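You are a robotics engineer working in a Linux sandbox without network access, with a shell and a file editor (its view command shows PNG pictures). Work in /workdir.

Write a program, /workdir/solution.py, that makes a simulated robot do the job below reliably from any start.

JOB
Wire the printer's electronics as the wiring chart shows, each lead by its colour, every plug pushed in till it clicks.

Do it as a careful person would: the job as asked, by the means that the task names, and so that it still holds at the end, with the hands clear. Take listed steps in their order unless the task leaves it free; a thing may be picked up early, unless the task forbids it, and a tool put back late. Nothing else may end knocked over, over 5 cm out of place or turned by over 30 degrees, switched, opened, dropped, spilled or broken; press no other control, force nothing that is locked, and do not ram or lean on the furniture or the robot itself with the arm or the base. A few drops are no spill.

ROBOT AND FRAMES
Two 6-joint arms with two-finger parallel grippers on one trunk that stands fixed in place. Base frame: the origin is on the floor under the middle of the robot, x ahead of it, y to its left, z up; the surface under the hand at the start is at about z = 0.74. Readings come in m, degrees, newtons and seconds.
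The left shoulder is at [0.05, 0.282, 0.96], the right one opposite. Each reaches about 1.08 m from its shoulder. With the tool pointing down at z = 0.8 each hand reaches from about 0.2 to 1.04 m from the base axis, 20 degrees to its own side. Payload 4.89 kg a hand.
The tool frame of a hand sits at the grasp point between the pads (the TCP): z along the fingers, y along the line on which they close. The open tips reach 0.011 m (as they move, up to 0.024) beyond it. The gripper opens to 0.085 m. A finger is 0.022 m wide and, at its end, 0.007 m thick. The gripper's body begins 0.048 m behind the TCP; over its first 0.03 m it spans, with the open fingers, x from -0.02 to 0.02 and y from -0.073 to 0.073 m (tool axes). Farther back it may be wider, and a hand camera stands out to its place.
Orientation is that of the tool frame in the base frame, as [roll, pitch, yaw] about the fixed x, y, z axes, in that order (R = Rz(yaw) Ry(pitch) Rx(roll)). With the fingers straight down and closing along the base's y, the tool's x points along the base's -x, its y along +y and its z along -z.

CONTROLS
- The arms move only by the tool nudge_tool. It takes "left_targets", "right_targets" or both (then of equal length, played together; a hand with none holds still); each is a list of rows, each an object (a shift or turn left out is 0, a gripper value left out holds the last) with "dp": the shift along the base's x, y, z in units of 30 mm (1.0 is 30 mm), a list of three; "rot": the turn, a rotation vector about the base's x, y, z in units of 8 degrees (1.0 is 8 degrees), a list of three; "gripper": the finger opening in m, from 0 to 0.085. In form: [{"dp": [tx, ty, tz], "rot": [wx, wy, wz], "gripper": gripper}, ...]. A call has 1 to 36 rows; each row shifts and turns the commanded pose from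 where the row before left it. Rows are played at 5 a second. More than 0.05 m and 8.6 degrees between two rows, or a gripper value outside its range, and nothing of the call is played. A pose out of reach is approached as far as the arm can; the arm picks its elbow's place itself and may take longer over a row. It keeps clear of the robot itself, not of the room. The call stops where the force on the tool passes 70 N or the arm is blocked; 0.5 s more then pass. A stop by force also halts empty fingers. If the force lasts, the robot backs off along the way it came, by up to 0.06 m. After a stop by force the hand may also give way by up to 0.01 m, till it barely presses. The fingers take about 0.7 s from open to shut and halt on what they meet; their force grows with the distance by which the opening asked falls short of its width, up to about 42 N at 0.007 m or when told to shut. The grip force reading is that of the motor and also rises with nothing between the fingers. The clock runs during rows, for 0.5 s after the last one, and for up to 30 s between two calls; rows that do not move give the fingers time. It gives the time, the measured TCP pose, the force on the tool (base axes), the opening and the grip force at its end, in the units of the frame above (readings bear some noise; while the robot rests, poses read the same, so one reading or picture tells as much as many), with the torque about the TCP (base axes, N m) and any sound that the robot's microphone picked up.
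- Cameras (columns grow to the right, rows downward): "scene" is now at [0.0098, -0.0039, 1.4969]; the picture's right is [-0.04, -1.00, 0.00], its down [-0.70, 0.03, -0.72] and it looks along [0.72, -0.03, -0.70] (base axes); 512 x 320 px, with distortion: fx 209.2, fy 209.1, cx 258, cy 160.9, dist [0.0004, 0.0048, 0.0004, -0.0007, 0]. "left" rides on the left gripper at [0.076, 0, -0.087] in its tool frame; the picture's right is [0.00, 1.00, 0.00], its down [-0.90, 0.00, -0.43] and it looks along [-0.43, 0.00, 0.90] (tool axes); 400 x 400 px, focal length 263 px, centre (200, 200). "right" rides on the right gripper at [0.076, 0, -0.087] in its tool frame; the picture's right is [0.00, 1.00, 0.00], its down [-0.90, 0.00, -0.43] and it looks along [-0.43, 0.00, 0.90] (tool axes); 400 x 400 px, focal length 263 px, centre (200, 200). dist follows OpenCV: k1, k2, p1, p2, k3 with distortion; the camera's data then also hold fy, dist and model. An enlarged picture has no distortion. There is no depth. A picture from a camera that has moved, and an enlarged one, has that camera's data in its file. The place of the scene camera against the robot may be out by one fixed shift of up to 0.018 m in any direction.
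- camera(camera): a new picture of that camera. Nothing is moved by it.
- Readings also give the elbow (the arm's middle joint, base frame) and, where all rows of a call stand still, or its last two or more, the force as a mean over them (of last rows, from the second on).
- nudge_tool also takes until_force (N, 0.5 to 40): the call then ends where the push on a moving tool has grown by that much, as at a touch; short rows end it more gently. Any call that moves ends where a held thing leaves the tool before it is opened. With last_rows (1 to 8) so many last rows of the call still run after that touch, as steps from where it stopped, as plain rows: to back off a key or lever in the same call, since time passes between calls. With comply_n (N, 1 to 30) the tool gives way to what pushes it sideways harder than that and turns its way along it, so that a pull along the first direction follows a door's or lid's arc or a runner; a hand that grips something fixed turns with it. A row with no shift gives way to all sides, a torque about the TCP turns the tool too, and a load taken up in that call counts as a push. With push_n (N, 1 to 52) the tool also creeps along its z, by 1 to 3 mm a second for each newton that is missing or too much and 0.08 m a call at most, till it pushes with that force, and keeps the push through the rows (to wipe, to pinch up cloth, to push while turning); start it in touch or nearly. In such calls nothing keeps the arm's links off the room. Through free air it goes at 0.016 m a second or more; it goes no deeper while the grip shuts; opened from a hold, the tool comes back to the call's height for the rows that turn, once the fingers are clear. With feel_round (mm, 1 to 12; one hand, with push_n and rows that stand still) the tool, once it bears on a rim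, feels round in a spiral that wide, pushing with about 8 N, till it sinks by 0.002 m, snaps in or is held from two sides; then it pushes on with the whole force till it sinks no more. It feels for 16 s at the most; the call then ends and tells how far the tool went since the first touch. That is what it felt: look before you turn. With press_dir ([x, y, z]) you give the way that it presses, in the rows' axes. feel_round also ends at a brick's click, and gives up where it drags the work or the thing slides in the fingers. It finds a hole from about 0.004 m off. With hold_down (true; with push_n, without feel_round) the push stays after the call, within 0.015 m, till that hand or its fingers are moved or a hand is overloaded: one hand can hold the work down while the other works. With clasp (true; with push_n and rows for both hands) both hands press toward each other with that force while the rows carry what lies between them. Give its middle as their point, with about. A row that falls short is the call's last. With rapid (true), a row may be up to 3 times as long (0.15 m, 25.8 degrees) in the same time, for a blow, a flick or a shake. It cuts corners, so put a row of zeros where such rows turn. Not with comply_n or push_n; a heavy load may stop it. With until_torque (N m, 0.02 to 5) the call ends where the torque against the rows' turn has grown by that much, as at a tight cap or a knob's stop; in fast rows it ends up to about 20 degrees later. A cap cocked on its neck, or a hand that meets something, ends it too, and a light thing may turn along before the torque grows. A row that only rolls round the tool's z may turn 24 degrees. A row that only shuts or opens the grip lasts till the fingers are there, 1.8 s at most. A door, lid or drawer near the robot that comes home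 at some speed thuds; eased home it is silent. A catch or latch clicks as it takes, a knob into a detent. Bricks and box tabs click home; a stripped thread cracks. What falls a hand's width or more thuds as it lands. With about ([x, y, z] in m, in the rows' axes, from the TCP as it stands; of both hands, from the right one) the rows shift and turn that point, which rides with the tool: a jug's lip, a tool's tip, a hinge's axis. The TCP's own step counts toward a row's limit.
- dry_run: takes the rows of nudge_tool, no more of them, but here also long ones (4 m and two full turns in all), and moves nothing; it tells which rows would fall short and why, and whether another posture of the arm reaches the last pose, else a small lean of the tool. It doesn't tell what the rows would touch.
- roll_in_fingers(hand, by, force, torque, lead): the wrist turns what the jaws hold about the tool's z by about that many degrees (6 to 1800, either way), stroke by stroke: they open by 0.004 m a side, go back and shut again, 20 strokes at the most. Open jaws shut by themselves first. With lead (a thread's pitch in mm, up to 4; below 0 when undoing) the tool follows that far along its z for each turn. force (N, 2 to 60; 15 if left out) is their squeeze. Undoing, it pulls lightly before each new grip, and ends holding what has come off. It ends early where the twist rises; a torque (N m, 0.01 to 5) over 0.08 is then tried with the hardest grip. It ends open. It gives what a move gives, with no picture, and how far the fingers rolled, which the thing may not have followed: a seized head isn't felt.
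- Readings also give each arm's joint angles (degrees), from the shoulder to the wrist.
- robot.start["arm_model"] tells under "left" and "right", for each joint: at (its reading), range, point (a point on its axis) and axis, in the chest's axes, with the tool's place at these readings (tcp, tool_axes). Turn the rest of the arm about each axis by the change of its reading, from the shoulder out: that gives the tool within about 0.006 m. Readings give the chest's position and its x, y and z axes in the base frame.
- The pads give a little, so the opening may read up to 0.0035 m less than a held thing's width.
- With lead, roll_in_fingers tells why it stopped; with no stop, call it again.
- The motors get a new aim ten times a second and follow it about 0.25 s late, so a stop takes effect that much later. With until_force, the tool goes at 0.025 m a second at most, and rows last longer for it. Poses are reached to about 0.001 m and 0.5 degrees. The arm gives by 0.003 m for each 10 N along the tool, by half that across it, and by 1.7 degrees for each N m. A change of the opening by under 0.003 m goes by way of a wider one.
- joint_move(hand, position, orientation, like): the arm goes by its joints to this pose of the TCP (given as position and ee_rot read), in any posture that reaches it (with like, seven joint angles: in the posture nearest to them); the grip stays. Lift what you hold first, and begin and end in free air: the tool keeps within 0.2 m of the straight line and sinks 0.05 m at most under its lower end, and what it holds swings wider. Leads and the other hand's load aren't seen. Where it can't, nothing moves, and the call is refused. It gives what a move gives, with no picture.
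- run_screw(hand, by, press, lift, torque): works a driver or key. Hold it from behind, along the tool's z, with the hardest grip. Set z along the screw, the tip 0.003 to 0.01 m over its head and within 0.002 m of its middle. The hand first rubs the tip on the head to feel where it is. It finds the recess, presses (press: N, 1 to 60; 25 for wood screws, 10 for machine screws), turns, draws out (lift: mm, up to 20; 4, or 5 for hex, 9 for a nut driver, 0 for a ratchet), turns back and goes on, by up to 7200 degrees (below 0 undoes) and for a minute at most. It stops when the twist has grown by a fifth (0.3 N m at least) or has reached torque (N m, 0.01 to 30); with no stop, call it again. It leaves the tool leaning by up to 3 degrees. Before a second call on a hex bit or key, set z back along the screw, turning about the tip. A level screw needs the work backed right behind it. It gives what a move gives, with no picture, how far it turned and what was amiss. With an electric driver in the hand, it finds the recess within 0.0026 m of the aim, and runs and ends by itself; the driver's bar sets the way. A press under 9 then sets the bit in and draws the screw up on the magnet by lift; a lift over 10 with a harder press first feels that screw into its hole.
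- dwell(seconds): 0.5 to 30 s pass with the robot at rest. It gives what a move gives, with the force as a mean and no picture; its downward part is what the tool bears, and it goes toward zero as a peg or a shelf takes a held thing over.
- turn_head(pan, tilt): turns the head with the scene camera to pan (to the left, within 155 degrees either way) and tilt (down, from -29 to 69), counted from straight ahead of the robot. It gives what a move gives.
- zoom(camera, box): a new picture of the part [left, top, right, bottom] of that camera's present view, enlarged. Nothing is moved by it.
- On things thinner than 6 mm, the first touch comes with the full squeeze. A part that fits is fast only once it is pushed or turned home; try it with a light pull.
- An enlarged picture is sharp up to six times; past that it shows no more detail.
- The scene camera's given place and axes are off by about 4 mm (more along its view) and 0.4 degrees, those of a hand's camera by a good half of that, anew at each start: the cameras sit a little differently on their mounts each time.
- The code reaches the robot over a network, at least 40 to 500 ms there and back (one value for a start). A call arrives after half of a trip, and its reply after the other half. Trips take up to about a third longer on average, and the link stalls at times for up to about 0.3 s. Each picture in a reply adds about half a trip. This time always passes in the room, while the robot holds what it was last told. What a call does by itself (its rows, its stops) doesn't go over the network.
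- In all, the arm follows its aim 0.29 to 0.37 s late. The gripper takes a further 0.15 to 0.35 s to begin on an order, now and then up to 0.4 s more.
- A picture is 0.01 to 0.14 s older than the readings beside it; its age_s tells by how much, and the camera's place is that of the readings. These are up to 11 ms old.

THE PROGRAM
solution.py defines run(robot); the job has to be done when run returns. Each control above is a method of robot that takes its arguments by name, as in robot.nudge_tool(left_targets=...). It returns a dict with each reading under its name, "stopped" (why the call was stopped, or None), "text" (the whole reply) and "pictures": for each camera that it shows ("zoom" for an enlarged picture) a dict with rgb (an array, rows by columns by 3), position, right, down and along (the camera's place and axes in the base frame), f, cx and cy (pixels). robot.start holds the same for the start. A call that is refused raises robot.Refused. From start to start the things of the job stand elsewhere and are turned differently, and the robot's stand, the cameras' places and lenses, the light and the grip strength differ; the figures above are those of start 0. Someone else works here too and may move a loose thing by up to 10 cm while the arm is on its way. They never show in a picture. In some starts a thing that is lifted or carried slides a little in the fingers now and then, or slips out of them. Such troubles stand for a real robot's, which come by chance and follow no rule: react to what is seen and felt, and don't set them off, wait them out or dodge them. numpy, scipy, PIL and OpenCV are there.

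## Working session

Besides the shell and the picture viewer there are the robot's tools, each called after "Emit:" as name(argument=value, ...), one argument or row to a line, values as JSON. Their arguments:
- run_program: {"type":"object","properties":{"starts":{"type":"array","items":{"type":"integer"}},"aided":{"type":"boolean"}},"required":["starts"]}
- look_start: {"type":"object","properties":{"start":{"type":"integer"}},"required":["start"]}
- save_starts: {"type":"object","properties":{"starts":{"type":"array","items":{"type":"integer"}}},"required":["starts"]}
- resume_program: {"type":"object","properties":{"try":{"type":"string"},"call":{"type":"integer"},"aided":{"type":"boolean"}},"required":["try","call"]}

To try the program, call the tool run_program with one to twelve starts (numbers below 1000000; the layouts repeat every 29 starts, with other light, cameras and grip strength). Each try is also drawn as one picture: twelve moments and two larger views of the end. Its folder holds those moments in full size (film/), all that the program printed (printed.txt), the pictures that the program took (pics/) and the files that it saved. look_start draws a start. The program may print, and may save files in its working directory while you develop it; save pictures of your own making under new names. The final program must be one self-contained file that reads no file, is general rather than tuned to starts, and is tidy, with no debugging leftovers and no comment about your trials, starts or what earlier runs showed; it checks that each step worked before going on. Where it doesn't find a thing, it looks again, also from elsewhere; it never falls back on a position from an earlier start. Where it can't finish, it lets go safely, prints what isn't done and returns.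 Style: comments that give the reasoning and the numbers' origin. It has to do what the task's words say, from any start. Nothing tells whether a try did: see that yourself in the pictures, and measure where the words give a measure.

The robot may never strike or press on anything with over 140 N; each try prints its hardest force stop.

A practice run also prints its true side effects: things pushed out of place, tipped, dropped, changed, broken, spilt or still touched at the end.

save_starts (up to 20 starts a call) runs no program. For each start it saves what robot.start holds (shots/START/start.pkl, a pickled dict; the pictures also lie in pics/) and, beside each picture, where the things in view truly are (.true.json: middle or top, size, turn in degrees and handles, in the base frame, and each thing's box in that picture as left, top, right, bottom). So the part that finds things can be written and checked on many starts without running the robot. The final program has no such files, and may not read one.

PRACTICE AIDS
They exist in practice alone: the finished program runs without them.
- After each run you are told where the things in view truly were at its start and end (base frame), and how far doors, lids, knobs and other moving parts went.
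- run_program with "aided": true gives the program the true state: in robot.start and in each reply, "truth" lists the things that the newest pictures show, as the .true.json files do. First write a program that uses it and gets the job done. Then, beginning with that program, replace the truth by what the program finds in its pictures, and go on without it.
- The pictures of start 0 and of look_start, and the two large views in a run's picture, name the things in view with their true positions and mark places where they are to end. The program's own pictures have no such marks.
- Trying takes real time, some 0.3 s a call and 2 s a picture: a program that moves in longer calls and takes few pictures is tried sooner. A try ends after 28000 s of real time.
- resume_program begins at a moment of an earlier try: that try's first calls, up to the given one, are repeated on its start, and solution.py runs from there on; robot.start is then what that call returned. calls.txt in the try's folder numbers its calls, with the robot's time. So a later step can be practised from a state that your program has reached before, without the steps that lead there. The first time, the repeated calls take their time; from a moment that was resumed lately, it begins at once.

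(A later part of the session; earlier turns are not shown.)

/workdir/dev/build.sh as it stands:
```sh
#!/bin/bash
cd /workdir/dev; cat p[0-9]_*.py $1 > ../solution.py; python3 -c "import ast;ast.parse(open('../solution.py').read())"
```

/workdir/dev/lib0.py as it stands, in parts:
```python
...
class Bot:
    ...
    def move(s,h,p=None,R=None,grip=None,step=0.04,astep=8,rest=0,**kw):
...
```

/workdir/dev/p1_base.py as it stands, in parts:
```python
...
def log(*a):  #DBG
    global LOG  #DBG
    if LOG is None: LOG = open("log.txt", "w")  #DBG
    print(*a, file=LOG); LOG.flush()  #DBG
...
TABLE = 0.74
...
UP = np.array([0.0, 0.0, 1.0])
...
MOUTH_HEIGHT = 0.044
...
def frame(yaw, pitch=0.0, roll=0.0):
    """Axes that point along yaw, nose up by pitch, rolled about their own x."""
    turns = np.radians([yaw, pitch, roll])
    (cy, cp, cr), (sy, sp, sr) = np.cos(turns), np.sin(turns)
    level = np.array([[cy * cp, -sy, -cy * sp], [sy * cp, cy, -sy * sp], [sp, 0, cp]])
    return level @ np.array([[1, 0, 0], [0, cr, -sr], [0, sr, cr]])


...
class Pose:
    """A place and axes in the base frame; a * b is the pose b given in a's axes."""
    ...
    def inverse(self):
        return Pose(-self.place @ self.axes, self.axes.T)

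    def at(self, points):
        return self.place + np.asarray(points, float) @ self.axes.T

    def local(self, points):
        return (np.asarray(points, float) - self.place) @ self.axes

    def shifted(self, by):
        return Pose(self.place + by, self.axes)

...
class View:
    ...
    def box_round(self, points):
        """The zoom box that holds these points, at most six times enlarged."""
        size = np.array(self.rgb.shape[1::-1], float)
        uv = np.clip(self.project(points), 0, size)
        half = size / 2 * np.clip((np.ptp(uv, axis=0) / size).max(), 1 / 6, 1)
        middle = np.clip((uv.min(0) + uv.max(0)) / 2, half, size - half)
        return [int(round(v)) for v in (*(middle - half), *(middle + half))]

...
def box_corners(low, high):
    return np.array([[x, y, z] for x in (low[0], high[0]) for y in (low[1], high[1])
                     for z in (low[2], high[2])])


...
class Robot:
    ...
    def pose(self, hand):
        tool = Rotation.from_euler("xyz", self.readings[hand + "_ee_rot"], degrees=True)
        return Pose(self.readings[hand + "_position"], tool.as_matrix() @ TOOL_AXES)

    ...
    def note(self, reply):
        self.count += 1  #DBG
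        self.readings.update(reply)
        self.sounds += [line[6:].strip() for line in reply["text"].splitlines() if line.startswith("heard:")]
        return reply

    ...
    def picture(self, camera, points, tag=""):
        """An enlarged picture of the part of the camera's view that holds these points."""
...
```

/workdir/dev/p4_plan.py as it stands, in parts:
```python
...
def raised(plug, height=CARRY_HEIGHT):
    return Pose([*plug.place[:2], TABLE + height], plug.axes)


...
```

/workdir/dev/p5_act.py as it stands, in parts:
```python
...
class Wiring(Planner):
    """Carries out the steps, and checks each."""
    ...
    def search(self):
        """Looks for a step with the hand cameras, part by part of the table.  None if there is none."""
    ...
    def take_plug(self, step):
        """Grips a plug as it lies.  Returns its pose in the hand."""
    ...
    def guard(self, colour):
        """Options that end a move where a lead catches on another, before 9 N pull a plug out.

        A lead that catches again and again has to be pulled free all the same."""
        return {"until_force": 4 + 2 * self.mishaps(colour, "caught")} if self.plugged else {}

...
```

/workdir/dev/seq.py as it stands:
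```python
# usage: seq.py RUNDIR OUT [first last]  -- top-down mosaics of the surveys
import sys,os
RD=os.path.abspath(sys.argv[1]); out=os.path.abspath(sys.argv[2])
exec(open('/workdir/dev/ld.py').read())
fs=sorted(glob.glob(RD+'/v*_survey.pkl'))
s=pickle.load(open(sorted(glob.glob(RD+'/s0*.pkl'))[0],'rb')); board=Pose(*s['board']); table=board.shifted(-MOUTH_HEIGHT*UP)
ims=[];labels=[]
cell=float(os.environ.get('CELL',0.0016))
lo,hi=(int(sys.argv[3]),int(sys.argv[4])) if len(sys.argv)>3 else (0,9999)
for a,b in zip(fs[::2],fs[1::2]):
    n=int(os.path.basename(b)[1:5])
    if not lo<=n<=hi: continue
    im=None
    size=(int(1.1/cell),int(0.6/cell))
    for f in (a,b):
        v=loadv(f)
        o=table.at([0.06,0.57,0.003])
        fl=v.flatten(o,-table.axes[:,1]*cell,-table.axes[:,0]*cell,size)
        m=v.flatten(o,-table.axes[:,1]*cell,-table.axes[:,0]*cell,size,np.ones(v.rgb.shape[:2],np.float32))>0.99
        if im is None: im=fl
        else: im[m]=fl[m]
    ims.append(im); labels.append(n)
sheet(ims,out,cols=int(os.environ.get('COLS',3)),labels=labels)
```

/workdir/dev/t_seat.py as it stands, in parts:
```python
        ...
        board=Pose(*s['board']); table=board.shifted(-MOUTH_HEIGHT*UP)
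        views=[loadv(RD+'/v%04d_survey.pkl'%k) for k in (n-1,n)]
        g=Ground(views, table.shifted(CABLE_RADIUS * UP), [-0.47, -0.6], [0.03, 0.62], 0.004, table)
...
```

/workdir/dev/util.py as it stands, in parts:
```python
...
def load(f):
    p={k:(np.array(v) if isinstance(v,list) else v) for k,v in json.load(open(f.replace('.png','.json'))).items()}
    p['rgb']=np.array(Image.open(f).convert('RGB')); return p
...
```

```bash
cd /workdir/dev; CELL=0.003 COLS=4 python3 seq.py ../runs/020_start44 /tmp/a.png 60 335; awk '/^STEP #241 /,/^STEP #279 /' ../runs/020_start44/log.txt | cut -c1-260
```

```text
STEP #241 insert green left 20 cost 0.92 thing [-0.3863 -0.0487 0.0060 | 20.0 0.0 0.0] goal Y MOTOR over [-0.3224 0.1126 0.4300 | 45.0 0.0 0.0] cpu 1.0
   #242 t=582.9 left 14 [0.3529 -0.0487 0.8344 | 20.0 19.9 0.5] F [0.  0.2 0.8] open 0.0237  
   #243 picture left pre [0, 77, 160, 237] 
   #244 t=585.4 left 3 [0.3780 -0.1195 0.8224 | 20.3 20.1 -0.3] F [-0.1  0.9 -0.3] open 0.0237  
   #245 picture left pre [112, 81, 286, 254] 
  fits [([0.3896 -0.1187 0.7473 | 21.4 4.1 -5.5], 0.724), ([0.3893 -0.1185 0.7478 | 22.4 6.0 -6.3], 0.759), ([0.3872 -0.1198 0.7506 | 19.8 10.5 57.4], 0.869), ([0.3879 -0.1188 0.7494 | 22.5 8.7 83.2], 1.057), ([0.3884 -0.1183 0.7496 | 22.9 7.1 -25.6], 0.808)]
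  seen [-0.0003 0.0000 0.0034 | 2.6 8.7 83.2] [('green', 1.01, 1.0, 90)] TRUE ['[ 0.2  0.8 -0. ] y56 t98 z[0.739, 0.761]']
   #246 t=589.6 left 3 [0.3718 -0.1223 0.7814 | 24.8 28.5 -7.4] F [ 0.9 -0.9 -0.3] open 0.0237  
   #247 t=591.7 left 6 [0.3732 -0.1217 0.7690 | 25.0 28.3 -7.8] F [-0.1  0.3  0.5] open 0.0237 {'until_force': 5} 
   #248 t=593.8 left 3 [0.3732 -0.1217 0.7690 | 25.0 28.3 -7.8] F [-0.8 -0.1  0.5] open 0.0122  
  gripped [0.3879 -0.1188 0.7494 | 22.5 8.7 83.2] 0.0122 above -0.0001
  roll_over -50.0 [0.3708 -0.1078 0.7766 | 37.9 12.5 -51.7]
   #249 t=596.9 left 13 [0.3710 -0.1082 0.7848 | 38.1 12.9 -50.9] F [-0.2  0.4 -0.9] open 0.0122  ["left hand out of reach, approached as far as the arm can: row 11 (row 11: the arm would meet the robot's body; short by 0.004 m and 0.0 degrees)"]
   #250 t=598.8 left 3 [0.3709 -0.1082 0.7846 | 38.1 12.9 -50.8] F [-0.7  0.1  0.3] open 0.024  
   #251 t=599.9 left 3 [0.3689 -0.1079 0.7853 | 38.1 12.9 -50.8] F [-0.8 -0.4 -0.4] open 0.024  ["left hand out of reach, approached as far as the arm can: row 1 (row 1: the arm would meet the robot's body; short by 0.011 m and 0.0 degrees)"]
   #252 t=602.7 left 10 [0.3797 -0.1206 0.8231 | 22.7 19.8 -0.1] F [ 0.4 -0.9 -0.6] open 0.024  
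RESULT insert green on its side
   #253 t=606.8 left 16 [0.4587 0.3560 1.2005 | -0.2 0.2 0.2] F [0.  0.6 0.2] open 0.04  
   #254 picture scene survey [237, 130, 403, 234] 
   #255 picture scene survey [99, 137, 276, 247] 
  agenda [(1.0, 'green', 'in'), (1.49, 'yellow', 'in'), (1.5, 'blue', 'in'), (1.75, 'yellow', 'clear')] [('green', 'blue'), ('blue', 'yellow')]
  plugs green [([-0.3892 -0.0517 0.0060 | 18.4 0.0 0.0], 5, 3.1)]
STEP #255 tow green right 0 cost 2.24 thing [-0.4173 -0.0626 0.0020 | 12.5 0.0 0.0] goal [-0.2673 -0.0625 0.0020 | 12.5 0.0 0.0] over () cpu 5.5
   #256 t=616.5 right 12 [0.3553 -0.1350 0.8533 | 12.6 0.0 -0.3] F [ 0.  -0.6 -0.1] open 0.0124  
   #257 picture right pre [143, 110, 268, 235] 
  cable [0.0003 0.0014 0.0000 | 0.6 0.0 0.0]
   #258 t=618.8 right 5 [0.3544 -0.1308 0.7774 | 13.1 0.0 0.2] F [-0.6 -1.1 -0.3] open 0.0124  
   #259 t=621.0 right 6 [0.3557 -0.1309 0.7643 | 13.1 0.0 0.2] F [ 1.1 -0.2  0.9] open 0.0124 {'until_force': 2} ["stopped in row 6 (right hand): the force on the tool changed by as much as was asked; the commanded pose now lies on the row's line, as far along
   #260 t=622.9 right 3 [0.3556 -0.1309 0.7643 | 13.1 0.0 0.2] F [ 0.3 -0.5 -0.2] open 0.0055  
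   #261 t=631.7 right 16 [0.5064 -0.1302 0.7664 | 13.1 0.0 0.2] F [-0.6  1.  -0.5] open 0.0055 {'until_force': 4} 
   #262 t=633.6 right 3 [0.5063 -0.1302 0.7664 | 13.1 0.0 0.2] F [-0.5  0.   1.2] open 0.0129  
RESULT tow green done
   #263 t=635.1 right 3 [0.5051 -0.1310 0.8013 | 13.1 0.0 0.2] F [ 0.4  0.3 -0.4] open 0.0129  
   #264 t=638.8 right 14 [0.4610 -0.4619 1.1995 | 0.0 -0.0 0.1] F [-0.1 -1.4  1.1] open 0.0397  
   #265 picture scene survey [237, 130, 403, 234] 
   #266 picture scene survey [99, 137, 276, 247] 
  agenda [(1.0, 'green', 'in'), (1.49, 'yellow', 'in'), (1.5, 'blue', 'in'), (1.75, 'yellow', 'clear')] [('green', 'blue'), ('blue', 'yellow')]
  plugs green [([-0.3959 -0.0501 0.0060 | 19.3 0.0 0.0], 5, 3.1)]
STEP #266 nudge green left 0 cost 2.60 thing [-0.3959 -0.0501 0.0060 | 19.3 0.0 0.0] goal [-0.4117 -0.0413 0.0090 | 19.3 0.0 0.0] over () cpu 5.4
   #267 t=648.5 left 13 [0.3511 -0.0442 0.8640 | 19.1 0.1 -0.1] F [ 0.9 -0.5 -0.4] open 0.0242  
   #268 picture left pre [34, 112, 163, 240] 
   #269 t=651.0 left 3 [0.3756 -0.1204 0.8550 | 19.1 0.1 -0.1] F [ 0.5  0.4 -0.4] open 0.0242  
   #270 picture left pre [139, 119, 264, 244] 
  fits [([0.3803 -0.1199 0.7471 | 19.3 -0.7 -2.4], 0.859), ([0.3804 -0.1200 0.7470 | 19.0 0.5 -2.4], 0.861), ([0.3783 -0.1206 0.7510 | 18.7 8.3 66.6], 0.972), ([0.3784 -0.1201 0.7504 | 20.3 8.0 81.2], 1.064), ([0.3794 -0.1199 0.7489 | 19.8 2.7 -19.7], 0.833)]
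  seen [-0.0002 -0.0000 0.0044 | 1.1 8.0 81.2] [('green', 1.04, 1.0, 90)] TRUE ['[ 0.2 -0.4  0.6] y43 t97 z[0.739, 0.761]']
   #271 t=655.2 left 3 [0.4120 -0.0971 0.8190 | 20.8 -0.3 0.0] F [-0.5  0.5 -0.2] open 0.0242  
   #272 t=657.1 left 3 [0.4119 -0.0972 0.8191 | 20.8 -0.3 0.0] F [-0.2  0.5  0.9] open 0.0  
   #273 t=658.6 left 3 [0.4102 -0.0995 0.7817 | 20.2 0.4 0.3] F [-0.4  1.2  0.1] open 0.0  
   #274 t=660.7 left 6 [0.4112 -0.0988 0.7688 | 20.2 -0.3 -0.0] F [-0.4 -0.1 -0.4] open 0.0 {'until_force': 2} 
   #275 t=663.9 left 12 [0.3594 -0.1126 0.7661 | 20.2 0.2 -0.2] F [ 0.3 -0.5 -0.1] open 0.0 {'until_force': 4} 
RESULT nudge green done
   #276 t=665.4 left 3 [0.3605 -0.1134 0.8016 | 20.2 0.2 -0.2] F [-0.2 -0.1  0.2] open 0.0  
   #277 t=669.7 left 17 [0.4587 0.3608 1.1997 | 0.3 -0.2 -0.2] F [ 0.7 -0.3 -0.1] open 0.0402  ['heard: thud, thud, thud, thud']
   #278 picture scene survey [237, 130, 403, 234] 
   #279 picture scene survey [99, 137, 276, 247] 
  agenda [(-0.01, 'yellow', 'in'), (0.0, 'blue', 'in'), (0.25, 'yellow', 'clear'), (1.0, 'green', 'in')] []
  plugs yellow [([-0.3057 0.2357 0.0060 | -119.4 0.0 0.0], 4, 0.0), ([-0.1664 0.1823 0.0060 | -77.0 0.0 0.0], 7, 2.5)]
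STEP #279 insert yellow left 20 cost 1.20 thing [-0.3057 0.2357 0.0060 | -119.4 0.0 0.0] goal EXT over [-0.3645 -0.1725 0.4300 | 30.0 0.0 0.0] cpu 1.6
```

View /tmp/a.png

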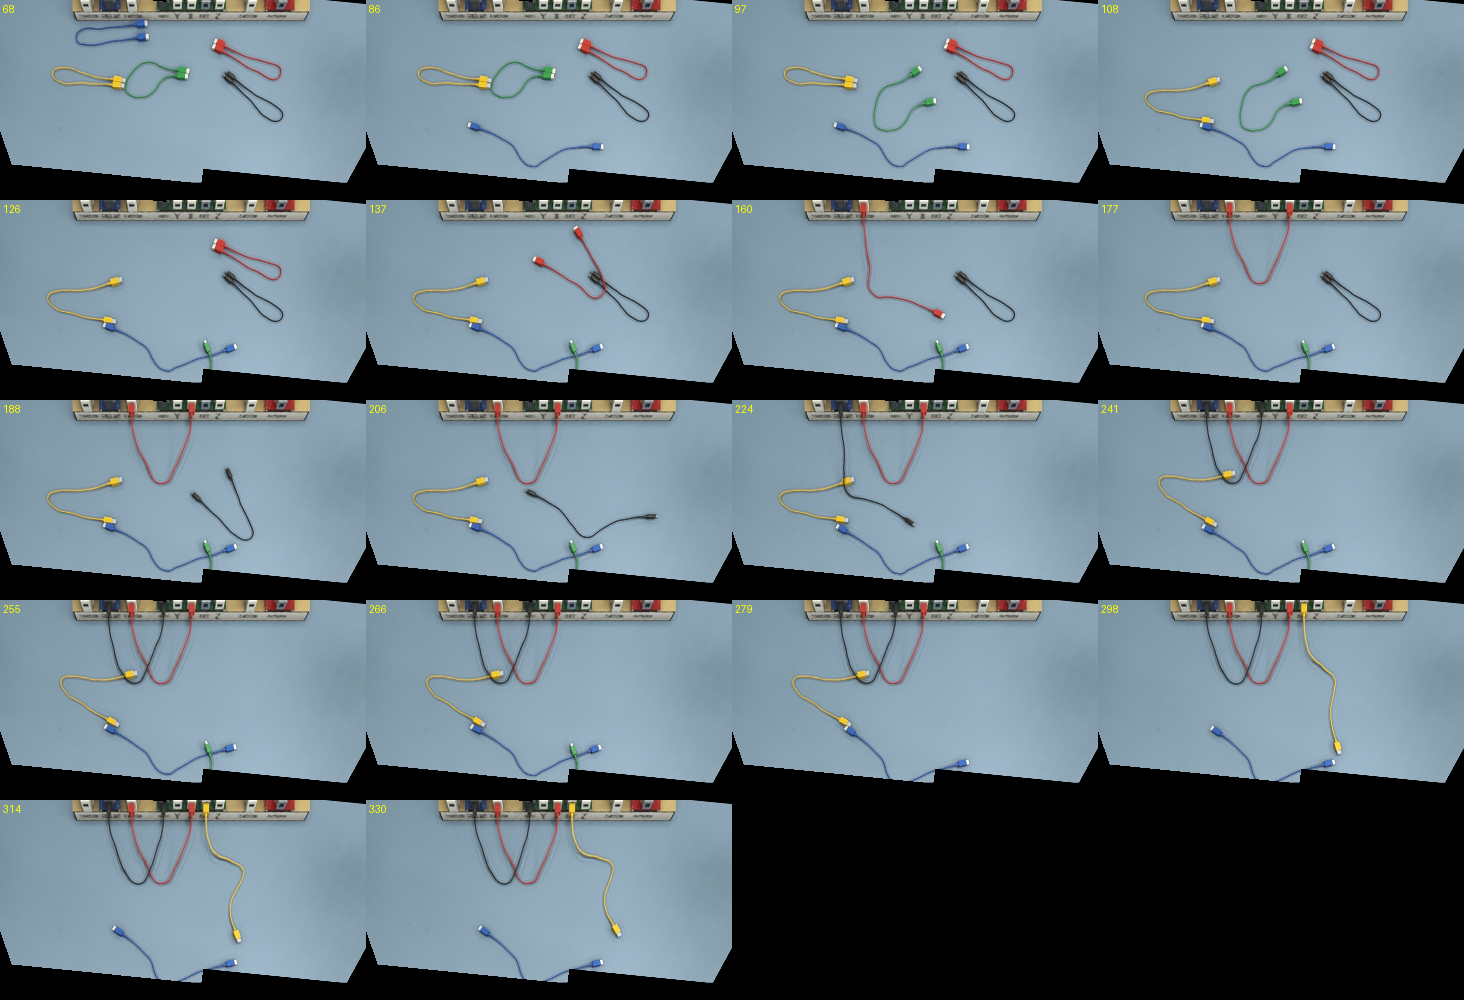

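```bash
cd /workdir/dev; awk '/^STEP #108 /,/^STEP #126 /' ../runs/020_start44/log.txt | cut -c1-280; grep -h "^STEP.* clear " ../runs/01[5-9]_*/log.txt ../runs/02*/log.txt | sed -E 's/.*goal (\[[^]]*\]) over (\[[^]]*\]).*/\1 \2/' | sort | awk '{print $1,$2,$5,$8,$9}' | uniq -c | head -70; python3 - <<'EOF'
import pickle,glob
d=pickle.load(open('/workdir/runs/020_start44/v0126_survey.pkl','rb'))
for t in d['truth']['things'] if isinstance(d['truth'],dict) else d['truth']:
    if 'green' in t['name']: print(t)
print(pickle.load(open(sorted(glob.glob('/workdir/runs/020_start44/s0*.pkl'))[0],'rb'))['board'])
EOF
```

```text
STEP #108 clear green right 20 cost 1.13 thing [-0.1577 0.0227 0.0060 | -53.9 0.0 0.0] goal [-0.2900 -0.0000 0.0640 | 75.0 0.0 0.0] over [-0.3845 -0.3526 0.4300 | 75.0 0.0 0.0] cpu 1.4
   #109 t=235.4 right 16 [0.6734 0.0083 0.8322 | -54.0 19.9 0.1] F [ 0.5  0.1 -0.2] open 0.0236  
   #110 picture right pre [0, 74, 160, 233] 
   #111 t=238.7 right 3 [0.6131 -0.0398 0.8216 | -54.0 20.0 0.1] F [-0.8  0.3 -0.5] open 0.0236  
   #112 picture right pre [111, 70, 287, 246] 
  fits [([0.6168 -0.0482 0.7458 | -55.5 0.4 -1.4], 1.07), ([0.6168 -0.0482 0.7458 | -55.5 0.4 -1.4], 1.07), ([0.6168 -0.0482 0.7458 | -55.5 0.4 -1.4], 1.07), ([0.6160 -0.0460 0.7465 | -54.5 0.0 108.3], 0.913), ([0.6161 -0.0465 0.7473 | -55.0 2.3 -38.5], 0.927)]
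  seen [0.0006 -0.0005 0.0000 | -1.6 0.0 0.0] [('green', 1.08, 1.0, 0)] TRUE ['[-0.4  0.   0. ] y1 t90 z[0.74, 0.752]']
   #113 t=242.6 right 4 [0.6110 -0.0399 0.7827 | -55.6 20.1 -0.1] F [ 0.2 -0.3 -0.4] open 0.0236  
   #114 t=244.9 right 7 [0.6099 -0.0397 0.7664 | -55.6 20.1 -0.1] F [ 0.2  0.4 -0.5] open 0.0236 {'until_force': 5} 
   #115 t=247.0 right 3 [0.6099 -0.0396 0.7666 | -55.6 20.1 -0.1] F [0.1 0.3 0.2] open 0.0159  
  gripped [0.6168 -0.0482 0.7460 | -55.5 0.0 0.0] 0.0159 above -0.0009
   #116 t=251.1 right 16 [0.5701 -0.0074 1.1863 | 0.4 40.0 -0.3] F [-1.2  0.2 -0.5] open 0.0159  
   #117 t=259.1 right 53 [0.4239 -0.2914 1.0405 | 75.0 20.2 -0.0] F [-0.9 -0.2 -1.1] open 0.0159  
   #118 t=263.4 right 53 [0.4812 -0.0794 0.8230 | 75.0 20.2 -0.0] F [ 0.  -0.3 -0.4] open 0.0159  
   #119 t=264.7 right 2 [0.4823 -0.0796 0.8252 | 75.0 20.2 -0.0] F [-1.3  0.6 -0.2] open 0.0159  
   #120 t=266.4 right 4 [0.4819 -0.0817 0.7795 | 74.5 20.1 0.1] F [-0.1  0.1  0.8] open 0.0159  
   #121 t=268.5 right 6 [0.4819 -0.0804 0.7668 | 74.9 20.1 0.2] F [ 0.  -0.2 -0.2] open 0.0159 {'until_force': 3} ["stopped in row 6 (right hand): the force on the tool changed by as much as was asked; the commanded pose now lies on the row's line, as far along as t"]
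   #122 t=270.4 right 3 [0.4819 -0.0804 0.7668 | 74.9 20.1 0.2] F [-0.7  0.   0.2] open 0.0239  
RESULT clear green done
   #123 t=271.9 right 3 [0.4828 -0.0807 0.8029 | 74.9 20.0 0.2] F [-0.8 -0.5  0.5] open 0.0244  
   #124 t=275.8 right 15 [0.4581 -0.4586 1.1978 | -0.0 0.0 0.1] F [ 0.3 -0.2 -0.9] open 0.0399  
   #125 picture scene survey [237, 130, 403, 234] 
   #126 picture scene survey [99, 137, 276, 247] 
  agenda [(-0.02, 'red', 'in'), (0.2, 'black', 'clear'), (0.7, 'red', 'clear'), (0.98, 'black', 'in')] [('green', 'blue'), ('blue', 'yellow')]
  plugs red [([-0.0749 -0.0891 0.0060 | 67.0 0.0 0.0], 7, 2.5), ([-0.0871 -0.0850 0.0060 | 57.8 0.0 0.0], 8, 2.5)]
STEP #126 tow red right 0 cost 1.98 thing [-0.1122 -0.1315 0.0020 | 57.8 0.0 0.0] goal [-0.1511 0.0134 0.0020 | 57.8 0.0 0.0] over () cpu 4.0
      1 [-0.2600 -0.0000 75.0 [-0.3545 -0.3526
      1 [-0.2600 0.0400 -75.0 [-0.3545 0.3926
      2 [-0.2600 0.0400 -90.0 [-0.2600 0.4050
      1 [-0.2600 0.0800 -75.0 [-0.3545 0.4326
      2 [-0.2600 0.4000 90.0 [-0.2600 0.0350
      1 [-0.2600 0.4400 90.0 [-0.2600 0.0750
      1 [-0.2900 -0.0000 90.0 [-0.2900 -0.3650
      1 [-0.2900 -0.0000 -75.0 [-0.3845 0.3526
      2 [-0.2900 -0.0000 75.0 [-0.3845 -0.3526
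      1 [-0.2900 -0.0000 90.0 [-0.2900 -0.3650
      1 [-0.2900 -0.1600 -75.0 [-0.3845 0.1926
      2 [-0.2900 -0.2800 -75.0 [-0.3845 0.0726
      1 [-0.2900 -0.2800 -90.0 [-0.2900 0.0850
      1 [-0.2900 0.0400 90.0 [-0.2900 -0.3250
      1 [-0.2900 0.0400 -90.0 [-0.2900 0.4050
      1 [-0.2900 0.0400 -75.0 [-0.3845 0.3926
      2 [-0.2900 0.0400 90.0 [-0.2900 -0.3250
      2 [-0.2900 0.0400 -75.0 [-0.3845 0.3926
      1 [-0.2900 0.0400 90.0 [-0.2900 -0.3250
      1 [-0.3200 -0.0000 90.0 [-0.3200 -0.3650
      1 [-0.3200 -0.2400 -90.0 [-0.3200 0.1250
      1 [-0.3200 0.0400 -90.0 [-0.3200 0.4050
      1 [-0.3200 0.0400 90.0 [-0.3200 -0.3250
      2 [-0.3500 -0.2000 -105.0 [-0.2555 0.1526
      1 [-0.3500 -0.4000 -105.0 [-0.2555 -0.0474
      3 [-0.3800 -0.0800 -90.0 [-0.3800 0.2850
      3 [-0.3800 -0.1200 -90.0 [-0.3800 0.2450
      3 [-0.3800 -0.1600 -90.0 [-0.3800 0.2050
      1 [-0.3800 -0.2000 -90.0 [-0.3800 0.1650
      2 [-0.3800 -0.2400 -90.0 [-0.3800 0.1250
      3 [-0.3800 -0.2800 -90.0 [-0.3800 0.0850
      2 [-0.3800 -0.3600 -90.0 [-0.3800 0.0050
      3 [-0.3800 0.0400 90.0 [-0.3800 -0.3250
      3 [-0.3800 0.0800 90.0 [-0.3800 -0.2850
      3 [-0.3800 0.1200 90.0 [-0.3800 -0.2450
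      1 [-0.3800 0.2000 90.0 [-0.3800 -0.1650
      1 [-0.3800 0.2400 90.0 [-0.3800 -0.1250
      2 [-0.3800 0.3200 90.0 [-0.3800 -0.0450
      1 [-0.4100 0.0400 -90.0 [-0.4100 0.4050
{'name': 'green lead', 'centre': [0.28, -0.132, 0.633], 'corners': [[0.37, -0.126, 0.747], [0.37, -0.126, 0.747], [0.244, -0.134, 0.624], [0.244, -0.134, 0.624]], 'top_z': 0.747}
{'name': 'green plug', 'centre': [0.281, -0.128, 0.44], 'size': [0.016, 0.012, 0.042], 'yaw': -173.0, 'tilt': 15, 'foot_top_z': [0.418, 0.463]}
{'name': 'green plug', 'centre': [0.387, -0.119, 0.75], 'size': [0.016, 0.012, 0.042], 'yaw': 4.0, 'tilt': 98, 'foot_top_z': [0.739, 0.761]}
(array([ 0.77451992, -0.07025501,  0.783996  ]), array([[ 9.99999793e-01,  6.43055025e-04,  0.00000000e+00],
       [-6.43055025e-04,  9.99999793e-01,  0.00000000e+00],
       [ 0.00000000e+00,  0.00000000e+00,  1.00000000e+00]]))
```

```bash
cd /workdir/dev; cat > t_land.py <<'EOF'
import sys,re
A=sys.argv[1:]
exec(open('/workdir/dev/ld.py').read())
rows=[]
for pat in A:
  for RD in sorted(glob.glob('/workdir/runs/'+pat)):
    ss=sorted(glob.glob(RD+'/s0*.pkl'))
    if not ss: continue
    board=Pose(*pickle.load(open(ss[0],'rb'))['board']); table=board.shifted(-MOUTH_HEIGHT*UP)
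    L=open(RD+'/log.txt').read().split('\n')
    for i,l in enumerate(L):
        m=re.search(r'over \[(.*?)\]',l) if l.startswith('STEP') else None
        if not m: continue
        j=next(k for k in range(i,len(L)) if L[k].startswith('RESULT'))
        if not L[j].endswith('done') or any(x.startswith('SAB') for x in L[i:j]): continue
        v=[float(x) for x in m.group(1).replace('|','').split()]
        over=Pose([v[0],v[1],0],frame(v[3]))*Pose([-0.035,0,0])
        colour=l.split()[3]
        ns=[int(x.split()[0][1:]) for x in L[j:j+12] if 'survey' in x][:2]
        P=[]
        for n in ns:
            T=pickle.load(open(RD+'/v%04d_survey.pkl'%n,'rb'))['truth']
            if T: P+=[table.local(t['centre']) for t in (T['things'] if isinstance(T,dict) else T) if t['name']==colour+' plug']
        if not P: continue
        p=min(P,key=lambda p:np.linalg.norm((p-over.place)[:2]))
        d=over.local(p)
        rows.append((l.split()[2],RD[-11:],l.split()[1],colour,over.place[0],p[0],d[0],d[1],p[2]))
for kind in ('clear','insert'):
    R=[r for r in rows if r[0]==kind]; a=np.array([r[4:] for r in R])
    print(kind,len(R),'along',np.percentile(a[:,2],[0,5,50,95,100]),'across',np.percentile(a[:,3],[0,5,50,95,100]),'dx',np.percentile(a[:,1]-a[:,0],[0,5,50,95,100]),'planned x',np.percentile(a[:,0],[0,5,25,50,95]))
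    for r in sorted(R,key=lambda r:r[5])[:8]: print('  ',r[1:4],np.round(r[4:],3))
    print('  far:')
    for r in sorted(R,key=lambda r:-abs(r[7]))[:6]: print('  ',r[1:4],np.round(r[4:],3))
EOF
python3 t_land.py '01[3-9]_*' '02*'
```

```text
Traceback (most recent call last):
  File "/workdir/dev/t_land.py", line 17, in <module>
    over=Pose([v[0],v[1],0],frame(v[3]))*Pose([-0.035,0,0])
               ~^^^
IndexError: list index out of range
```

```bash
cd /workdir/dev; sed -i "s/m=re.search(r'over \\\\\[(.\*?)\\\\\]',l)/m=re.search(r'over \\\\[(.+?)\\\\] cpu',l)/" t_land.py; grep -n "m=re.search" t_land.py; sed -i "s/        if not m: continue/        if not m or '|' not in m.group(1): continue/" t_land.py; python3 t_land.py '01[3-9]_*' '02*'
```

```text
12:        m=re.search(r'over \[(.+?)\] cpu',l) if l.startswith('STEP') else None
clear 91 along [0.0104 0.0188 0.0279 0.1236 0.3275] across [-0.1012 -0.0393  0.0089  0.0698  0.147 ] dx [-0.035  -0.0243  0.0084  0.075   0.147 ] planned x [-0.41   -0.3936 -0.38   -0.38   -0.26  ]
   ('/014_start2', '#166', 'black') [-0.41  -0.443  0.027 -0.033  0.005]
   ('019_start61', '#44', 'yellow') [-0.41  -0.432  0.024 -0.022  0.006]
   ('019_start40', '#26', 'red') [-0.38  -0.415  0.021  0.035  0.006]
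   ('018_start32', '#26', 'blue') [-0.394 -0.405  0.05  -0.025  0.006]
   ('/013_start0', '#41', 'green') [-0.394 -0.404  0.022  0.017  0.006]
   ('018_start31', '#26', 'blue') [-0.38  -0.403  0.029  0.023  0.006]
   ('/013_start0', '#25', 'red') [-0.38  -0.402  0.021 -0.022  0.006]
   ('017_start15', '#26', 'blue') [-0.38  -0.401  0.027 -0.021  0.006]
  far:
   ('/014_start4', '#51', 'yellow') [-0.29  -0.143  0.127  0.147  0.007]
   ('018_start46', '#26', 'green') [-0.38  -0.248  0.134  0.132  0.006]
   ('018_start37', '#26', 'red') [-0.38  -0.279  0.12  -0.101  0.01 ]
   ('020_start44', '#108', 'green') [-0.394 -0.387  0.327  0.081  0.01 ]
   ('/014_start1', '#26', 'blue') [-0.38  -0.305  0.083  0.075  0.006]
   ('018_start36', '#44', 'black') [-0.32  -0.245  0.039 -0.075  0.006]
insert 188 along [-0.0149 -0.0068  0.0391  0.0831  0.1979] across [-0.1412 -0.0596 -0.0077  0.0717  0.1616] dx [-0.1323 -0.0452  0.0122  0.0635  0.158 ] planned x [-0.4248 -0.3948 -0.3948 -0.3471 -0.2127]
   ('019_start34', '#275', 'black') [-0.395 -0.408  0.067 -0.141  0.006]
   ('/016_start9', '#281', 'black') [-0.395 -0.404  0.061  0.125  0.006]
   ('/014_start6', '#258', 'black') [-0.395 -0.404  0.062  0.125  0.006]
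   ('/013_start5', '#199', 'black') [-0.395 -0.403  0.067  0.133  0.006]
   ('018_start37', '#256', 'black') [-0.395 -0.402  0.068  0.132  0.006]
   ('018_start18', '#63', 'red') [-0.395 -0.401  0.008  0.026  0.007]
   ('018_start18', '#235', 'black') [-0.395 -0.4    0.077  0.144  0.006]
   ('020_start41', '#313', 'green') [-0.395 -0.399  0.03   0.061  0.006]
  far:
   ('014_start19', '#250', 'black') [-0.395 -0.387  0.103  0.162  0.006]
   ('019_start40', '#54', 'blue') [-0.213 -0.345  0.087  0.16   0.006]
   ('018_start18', '#235', 'black') [-0.395 -0.4    0.077  0.144  0.006]
   ('019_start34', '#275', 'black') [-0.395 -0.408  0.067 -0.141  0.006]
   ('/013_start5', '#199', 'black') [-0.395 -0.403  0.067  0.133  0.006]
   ('018_start37', '#256', 'black') [-0.395 -0.402  0.068  0.132  0.006]
```

```bash
cd /workdir/dev; cat > sab3.py <<'EOF'
def _watch(self, step, held, label, n):
    bot = self.bot
    below = (bot.pose(step.hand) * held).at([-0.035, 0, 0]); below[2] = TABLE + 0.05
    out = []
    for i in range(n):
        r = bot.note(bot.robot.zoom(camera="scene", box=bot.whole["scene"].box_round(below + box_corners([-0.2, -0.2, -0.05], [0.2, 0.2, 0.1]))))
        T = r["truth"]; T = T["things"] if isinstance(T, dict) else T
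        P = [np.array(t["centre"]) for t in T if t["name"] == step.colour + " plug" and t["centre"][2] < TABLE + 0.25]
        if P: out.append("%.1f:%s" % (r["t"], np.round((P[0] - below) * 1000).astype(int)))
        if i == 7: bot.note(bot.robot.dwell(seconds=3))
    log("WATCH", label, step.colour, " ".join(out))
def _bring(self, step):
    bot, hand = self.bot, step.hand
    held = self.take_plug(step)
    bot.move(hand, *(pose * held.inverse() for pose in step.route), step=0.03, **self.guard(step.colour))
    if step.free_route:
        _watch(self, step, held, "top", 13)
        bot.move(hand, step.free_route[0] * held.inverse(), step=0.02)
        _watch(self, step, held, "over", 7)
        bot.move(hand, *(pose * held.inverse() for pose in step.free_route[1:]), step=0.02)
    return held
Wiring.bring = _bring
_ns = Wiring.next_step
Wiring.next_step = lambda self, g: _ns(self, g) if len(self.history) < 5 else None
Wiring.search = lambda self: None
EOF
./build.sh sab3.py
```

```text
(no output)
```

Emit:
run_program(
  starts=[46,37],
  aided=true,
)

```text
start 46: the program crashed; ended at 78 s after 35 calls; force stops 0; side effects: el green lead a is still touched; picture: runs/021_start46/film.png
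truly, at the start (base frame, m): red lead middle [0.755, -0.036, 0.743]; red plug middle [0.723, 0.063, 0.746], turned 28.0 degrees; red plug middle [0.758, 0.082, 0.746], turned 28.0 degrees; green lead middle [0.626, 0.085, 0.743]; green plug middle [0.551, -0.001, 0.746], turned 149.0 degrees; green plug middle [0.585, -0.022, 0.746], turned 149.0 degrees; blue lead middle [0.724, 0.28, 0.743]; blue plug middle [0.689, 0.173, 0.746], turned 174.0 degrees; blue plug middle [0.725, 0.165, 0.746], turned 170.0 degrees; yellow lead middle [0.631, 0.434, 0.743]; yellow plug middle [0.589, 0.326, 0.746], turned 169.0 degrees; yellow plug middle [0.628, 0.318, 0.746], turned 169.0 degrees; black lead middle [0.645, -0.332, 0.743]; black plug middle [0.681, -0.222, 0.746], turned -28.0 degrees; black plug middle [0.716, -0.241, 0.746], turned -28.0 degrees
truly, at the end (base frame, m): red lead middle [0.755, -0.036, 0.743]; red plug middle [0.723, 0.063, 0.746], turned 28.0 degrees; red plug middle [0.758, 0.082, 0.746], turned 28.0 degrees; green lead middle [0.502, 0.041, 0.994]; green plug middle [0.573, 0.04, 1.17], turned -90.0 degrees; green plug middle [0.481, 0.072, 0.793], turned 83.0 degrees; blue lead middle [0.724, 0.28, 0.743]; blue plug middle [0.689, 0.173, 0.746], turned 174.0 degrees; blue plug middle [0.725, 0.165, 0.746], turned 170.0 degrees; yellow lead middle [0.631, 0.434, 0.743]; yellow plug middle [0.589, 0.326, 0.746], turned 169.0 degrees; yellow plug middle [0.628, 0.318, 0.746], turned 169.0 degrees; black lead middle [0.645, -0.332, 0.743]; black plug middle [0.681, -0.222, 0.746], turned -28.0 degrees; black plug middle [0.716, -0.241, 0.746], turned -28.0 degrees
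Traceback (most recent call last):
  File "solution.py", line 1617, in run
    wiring.work()
    ~~~~~~~~~~~^^
  File "solution.py", line 1593, in work
    {"insert": self.insert, "tow": self.tow, "nudge": self.nudge}.get(step.kind, self.relay)(step)
    ~~~~~~~~~~~~~~~~~~~~~~~~~~~~~~~~~~~~~~~~~~~~~~~~~~~~~~~~~~~~~~~~~~~~~~~~~~~~~~~~~~~~~~~~^^^^^^
  File "solution.py", line 1528, in relay
    held = self.bring(step)
  File "solution.py", line 1636, in _bring
    _watch(self, step, held, "top", 13)
    ~~~~~~^^^^^^^^^^^^^^^^^^^^^^^^^^^^^
  File "solution.py", line 1628, in _watch
    if P: out.append("%.1f:%s" % (r["t"], np.round((P[0] - below) * 1000).astype(int)))
                                  ~^^^^^
KeyError: 't'

start 37: the program crashed; ended at 57 s after 35 calls; force stops 0; side effects: el red lead a is still touched; picture: runs/021_start37/film.png
truly, at the start (base frame, m): red lead middle [0.768, -0.111, 0.743]; red plug middle [0.782, 0.003, 0.746], turned -17.0 degrees; red plug middle [0.82, -0.009, 0.746], turned -17.0 degrees; green lead middle [0.682, 0.152, 0.743]; green plug middle [0.648, 0.085, 0.746], turned 164.0 degrees; green plug middle [0.687, 0.074, 0.746], turned 164.0 degrees; blue lead middle [0.852, 0.253, 0.743]; blue plug middle [0.823, 0.147, 0.746], turned 164.0 degrees; blue plug middle [0.862, 0.137, 0.746], turned 164.0 degrees; yellow lead middle [0.718, 0.322, 0.743]; yellow plug middle [0.675, 0.214, 0.746], turned 168.0 degrees; yellow plug middle [0.714, 0.206, 0.746], turned 168.0 degrees; black lead middle [0.617, -0.141, 0.743]; black plug middle [0.608, -0.026, 0.746], turned -5.0 degrees; black plug middle [0.648, -0.03, 0.746], turned -5.0 degrees
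truly, at the end (base frame, m): red lead middle [0.674, -0.048, 0.997]; red plug middle [0.764, -0.046, 1.169], turned -90.0 degrees; red plug middle [0.616, -0.083, 0.803], turned 89.0 degrees; green lead middle [0.682, 0.152, 0.743]; green plug middle [0.648, 0.085, 0.746], turned 164.0 degrees; green plug middle [0.687, 0.074, 0.746], turned 164.0 degrees; blue lead middle [0.852, 0.253, 0.743]; blue plug middle [0.823, 0.147, 0.746], turned 164.0 degrees; blue plug middle [0.862, 0.137, 0.746], turned 164.0 degrees; yellow lead middle [0.718, 0.322, 0.743]; yellow plug middle [0.675, 0.214, 0.746], turned 168.0 degrees; yellow plug middle [0.714, 0.206, 0.746], turned 168.0 degrees; black lead middle [0.617, -0.141, 0.743]; black plug middle [0.608, -0.026, 0.746], turned -5.0 degrees; black plug middle [0.648, -0.03, 0.746], turned -5.0 degrees
Traceback (most recent call last):
  File "solution.py", line 1617, in run
    wiring.work()
    ~~~~~~~~~~~^^
  File "solution.py", line 1593, in work
    {"insert": self.insert, "tow": self.tow, "nudge": self.nudge}.get(step.kind, self.relay)(step)
    ~~~~~~~~~~~~~~~~~~~~~~~~~~~~~~~~~~~~~~~~~~~~~~~~~~~~~~~~~~~~~~~~~~~~~~~~~~~~~~~~~~~~~~~~^^^^^^
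  File "solution.py", line 1528, in relay
    held = self.bring(step)
  File "solution.py", line 1636, in _bring
    _watch(self, step, held, "top", 13)
    ~~~~~~^^^^^^^^^^^^^^^^^^^^^^^^^^^^^
  File "solution.py", line 1628, in _watch
    if P: out.append("%.1f:%s" % (r["t"], np.round((P[0] - below) * 1000).astype(int)))
                                  ~^^^^^
KeyError: 't'
```

```bash
cd /workdir/dev; sed -i 's/(r\["t"\], np.round/(i, np.round/' sab3.py; ./build.sh sab3.py
```

```text
(no output)
```

Emit:
run_program(
  starts=[46,37],
  aided=true,
)

```text
start 46: the program ran to its end; ended at 342 s after 174 calls; force stops 0; side effects: none; picture: runs/022_start46/film.png
truly, at the start (base frame, m): red lead middle [0.755, -0.036, 0.743]; red plug middle [0.723, 0.063, 0.746], turned 28.0 degrees; red plug middle [0.758, 0.082, 0.746], turned 28.0 degrees; green lead middle [0.626, 0.085, 0.743]; green plug middle [0.551, -0.001, 0.746], turned 149.0 degrees; green plug middle [0.585, -0.022, 0.746], turned 149.0 degrees; blue lead middle [0.724, 0.28, 0.743]; blue plug middle [0.689, 0.173, 0.746], turned 174.0 degrees; blue plug middle [0.725, 0.165, 0.746], turned 170.0 degrees; yellow lead middle [0.631, 0.434, 0.743]; yellow plug middle [0.589, 0.326, 0.746], turned 169.0 degrees; yellow plug middle [0.628, 0.318, 0.746], turned 169.0 degrees; black lead middle [0.645, -0.332, 0.743]; black plug middle [0.681, -0.222, 0.746], turned -28.0 degrees; black plug middle [0.716, -0.241, 0.746], turned -28.0 degrees
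truly, at the end (base frame, m): red lead middle [0.663, 0.161, 0.761]; red plug middle [0.762, 0.08, 0.784], turned 90.0 degrees; red plug middle [0.762, 0.25, 0.784], turned -90.0 degrees; green lead middle [0.37, -0.049, 0.743]; green plug middle [0.394, -0.237, 0.747], turned -179.0 degrees; green plug middle [0.409, 0.138, 0.746], turned -9.0 degrees; blue lead middle [0.51, 0.132, 0.743]; blue plug middle [0.485, 0.318, 0.747], turned 1.0 degrees; blue plug middle [0.471, -0.053, 0.746], turned 172.0 degrees; yellow lead middle [0.631, 0.434, 0.743]; yellow plug middle [0.589, 0.326, 0.746], turned 169.0 degrees; yellow plug middle [0.628, 0.318, 0.746], turned 169.0 degrees; black lead middle [0.645, -0.332, 0.743]; black plug middle [0.681, -0.222, 0.746], turned -28.0 degrees; black plug middle [0.716, -0.241, 0.746], turned -28.0 degrees
Not done: green lead to Y, green lead to Y MOTOR, blue lead to Z, blue lead to Z MOTOR, yellow lead to EXT, yellow lead to EXTRUDER, black lead to HEAT, black lead to RELAY.

start 37: the program ran to its end; ended at 259 s after 176 calls; force stops 0; side effects: none; picture: runs/022_start37/film.png
truly, at the start (base frame, m): red lead middle [0.768, -0.111, 0.743]; red plug middle [0.782, 0.003, 0.746], turned -17.0 degrees; red plug middle [0.82, -0.009, 0.746], turned -17.0 degrees; green lead middle [0.682, 0.152, 0.743]; green plug middle [0.648, 0.085, 0.746], turned 164.0 degrees; green plug middle [0.687, 0.074, 0.746], turned 164.0 degrees; blue lead middle [0.852, 0.253, 0.743]; blue plug middle [0.823, 0.147, 0.746], turned 164.0 degrees; blue plug middle [0.862, 0.137, 0.746], turned 164.0 degrees; yellow lead middle [0.718, 0.322, 0.743]; yellow plug middle [0.675, 0.214, 0.746], turned 168.0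 degrees; yellow plug middle [0.714, 0.206, 0.746], turned 168.0 degrees; black lead middle [0.617, -0.141, 0.743]; black plug middle [0.608, -0.026, 0.746], turned -5.0 degrees; black plug middle [0.648, -0.03, 0.746], turned -5.0 degrees
truly, at the end (base frame, m): red lead middle [0.5, -0.062, 0.743]; red plug middle [0.496, 0.12, 0.747], turned -1.0 degrees; red plug middle [0.617, -0.2, 0.747], turned -128.0 degrees; green lead middle [0.713, 0.135, 0.743]; green plug middle [0.664, 0.066, 0.746], turned 144.0 degrees; green plug middle [0.69, 0.073, 0.746], turned 145.0 degrees; blue lead middle [0.76, -0.044, 0.772]; blue plug middle [0.862, 0.0, 0.784], turned -90.0 degrees; blue plug middle [0.862, -0.09, 0.784], turned -90.0 degrees; yellow lead middle [0.71, 0.121, 0.756]; yellow plug middle [0.864, 0.04, 0.784], turned -90.0 degrees; yellow plug middle [0.66, 0.297, 0.746], turned 9.0 degrees; black lead middle [0.618, -0.141, 0.743]; black plug middle [0.608, -0.026, 0.746], turned -6.0 degrees; black plug middle [0.648, -0.029, 0.746], turned -6.0 degrees
Not done: red lead to X, red lead to X MOTOR, green lead to Y, green lead to Y MOTOR, yellow lead to EXTRUDER, black lead to HEAT, black lead to RELAY.
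```

```bash
cd /workdir/dev; grep -h "WATCH" ../runs/022_*/log.txt | sed -E 's/ +/ /g; s/\[ /[/g; s/[0-9]+\.0://g'; sed -n 30,56p ../runs/022_start37/calls.txt | cut -c1-80
```

```text
WATCH top red [-118 -35 14] [-114 -35 12] [-110 -33 11] [-107 -32 9] [-104 -31 8] [-101 -30 8] [-98 -29 7] [-96 -29 6] [-47 -13 -5] [-46 -13 -5] [-46 -12 -5] [-45 -12 -5] [-45 -12 -5]
WATCH over red [-43 -108 24] [-41 -105 23] [-39 -102 22] [-37 -99 21] [-35 -97 20] [-33 -95 19] [-32 -92 19]
WATCH top blue [-67 19 7] [-65 17 7] [-63 15 7] [-61 14 6] [-60 12 6] [-58 10 5] [-57 9 5] [-55 7 5] [-34 -14 3] [-34 -14 3] [-34 -14 3] [-34 -14 3] [-34 -14 3]
WATCH over blue [28 42 18] [24 40 18] [21 39 17] [18 37 17] [15 36 16] [12 35 16] [9 34 16]
WATCH top yellow [-19 5 0] [-19 6 0] [-20 6 0] [-21 6 0] [-21 6 0] [-22 7 0] [-22 7 0] [-23 7 0] [-27 8 0] [-27 8 0] [-27 8 0] [-27 8 0] [-27 8 0]
WATCH over yellow [-21 3 14] [-20 5 14] [-19 7 14] [-18 8 14] [-18 10 14] [-17 11 14] [-16 12 13]
WATCH top green [-73 42 8] [-62 32 4] [-54 25 2] [-49 21 1] [-46 18 0] [-43 15 0] [-40 13 -1] [-40 13 -1] [-40 13 -1] [-40 13 -1] [-40 13 -1] [-40 13 -1] [-40 13 -1]
WATCH over green [36 -2 14] [29 9 12] [23 18 11] [19 24 10] [16 28 10] [14 30 10] [13 31 10]
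WATCH top blue [-83 38 11] [-67 29 7] [-58 24 5] [-51 20 3] [-45 16 3] [-42 14 2] [-39 13 2] [-38 12 1] [-38 12 1] [-38 12 1] [-38 12 1] [-38 12 1] [-38 12 1]
WATCH over blue [-5 -11 15] [-6 -18 14] [-7 -22 14] [-8 -26 14] [-8 -29 14] [-9 -32 14] [-9 -32 14]
WATCH top red [-35 -16 1] [-32 -3 0] [-30 5 0] [-29 10 -1] [-28 15 -1] [-27 18 -1] [-27 19 -1] [-27 19 -1] [-27 19 -1] [-27 19 -1] [-27 19 -1] [-27 19 -1] [-27 19 -1]
WATCH over red [-16 -23 10] [-20 -23 10] [-23 -23 10] [-26 -23 10] [-26 -23 10] [-26 -23 10] [-26 -23 10]
30 46.3 s zoom
31 50.2 s nudge_tool
32 52.0 s nudge_tool
33 53.6 s nudge_tool
34 57.5 s nudge_tool
35 57.5 s zoom
36 57.6 s zoom
37 57.7 s zoom
38 57.8 s zoom
39 57.9 s zoom
40 57.9 s zoom
41 58.0 s zoom
42 58.1 s zoom
43 61.7 s dwell
44 61.8 s zoom
45 61.8 s zoom
46 61.9 s zoom
47 62.0 s zoom
48 62.1 s zoom
49 66.4 s nudge_tool
50 66.4 s zoom
51 66.5 s zoom
52 66.6 s zoom
53 66.7 s zoom
54 66.8 s zoom
55 66.8 s zoom
56 66.9 s zoom
```

```bash
cd /workdir/dev; cat > sab3.py <<'EOF'
def _shot(self, step, spot):
    bot = self.bot
    v = bot.picture("scene", np.concatenate([spot + box_corners([-0.15, -0.15, 0], [0.15, 0.15, 0.3]), [step.free_route[-1].place]]), "lay")
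    T = bot.readings["truth"]; T = T["things"] if isinstance(T, dict) else T
    P = [np.array(t["centre"]) for t in T if t["name"] == step.colour + " plug"]
    line = Pose(spot, step.free_route[0].axes)
    log("WATCH", bot.count, step.colour, [np.round(line.local(p) * 1000).astype(int) for p in P])
def _bring(self, step):
    bot, hand = self.bot, step.hand
    held = self.take_plug(step)
    bot.move(hand, *(pose * held.inverse() for pose in step.route), step=0.03, **self.guard(step.colour))
    if step.free_route:
        spot = raised(step.free_route[0] * Pose([-0.035, 0, 0]), 0).place
        R = list(step.free_route)
        R[-1:] = [Pose(R[-2].place + k * (R[-1].place - R[-2].place), R[-1].axes) for k in (0.2, 0.4, 0.6, 0.8, 1)]
        for pose in R:
            bot.move(hand, pose * held.inverse(), step=0.02)
            _shot(self, step, spot)
    return held
Wiring.bring = _bring
_ns = Wiring.next_step
Wiring.next_step = lambda self, g: _ns(self, g) if len(self.history) < 1 else None
Wiring.search = lambda self: None
EOF
./build.sh sab3.py
```

```text
(no output)
```

Emit:
run_program(
  starts=[37],
  aided=true,
)

```text
start 37: the program ran to its end; ended at 87 s after 58 calls; force stops 0; side effects: none; picture: runs/023_start37/film.png
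truly, at the start (base frame, m): red lead middle [0.768, -0.111, 0.743]; red plug middle [0.782, 0.003, 0.746], turned -17.0 degrees; red plug middle [0.82, -0.009, 0.746], turned -17.0 degrees; green lead middle [0.682, 0.152, 0.743]; green plug middle [0.648, 0.085, 0.746], turned 164.0 degrees; green plug middle [0.687, 0.074, 0.746], turned 164.0 degrees; blue lead middle [0.852, 0.253, 0.743]; blue plug middle [0.823, 0.147, 0.746], turned 164.0 degrees; blue plug middle [0.862, 0.137, 0.746], turned 164.0 degrees; yellow lead middle [0.718, 0.322, 0.743]; yellow plug middle [0.675, 0.214, 0.746], turned 168.0 degrees; yellow plug middle [0.714, 0.206, 0.746], turned 168.0 degrees; black lead middle [0.617, -0.141, 0.743]; black plug middle [0.608, -0.026, 0.746], turned -5.0 degrees; black plug middle [0.648, -0.03, 0.746], turned -5.0 degrees
truly, at the end (base frame, m): red lead middle [0.476, -0.03, 0.743]; red plug middle [0.495, 0.158, 0.747], turned -1.0 degrees; red plug middle [0.532, -0.21, 0.746], turned -163.0 degrees; green lead middle [0.682, 0.152, 0.743]; green plug middle [0.648, 0.085, 0.746], turned 164.0 degrees; green plug middle [0.687, 0.074, 0.746], turned 164.0 degrees; blue lead middle [0.852, 0.253, 0.743]; blue plug middle [0.823, 0.147, 0.746], turned 164.0 degrees; blue plug middle [0.862, 0.137, 0.746], turned 164.0 degrees; yellow lead middle [0.718, 0.322, 0.743]; yellow plug middle [0.675, 0.214, 0.746], turned 168.0 degrees; yellow plug middle [0.714, 0.206, 0.746], turned 168.0 degrees; black lead middle [0.617, -0.141, 0.743]; black plug middle [0.608, -0.026, 0.746], turned -5.0 degrees; black plug middle [0.648, -0.03, 0.746], turned -5.0 degrees
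Not done: red lead to X, red lead to X MOTOR, green lead to Y, green lead to Y MOTOR, blue lead to Z, blue lead to Z MOTOR, yellow lead to EXT, yellow lead to EXTRUDER, black lead to HEAT, black lead to RELAY.
```

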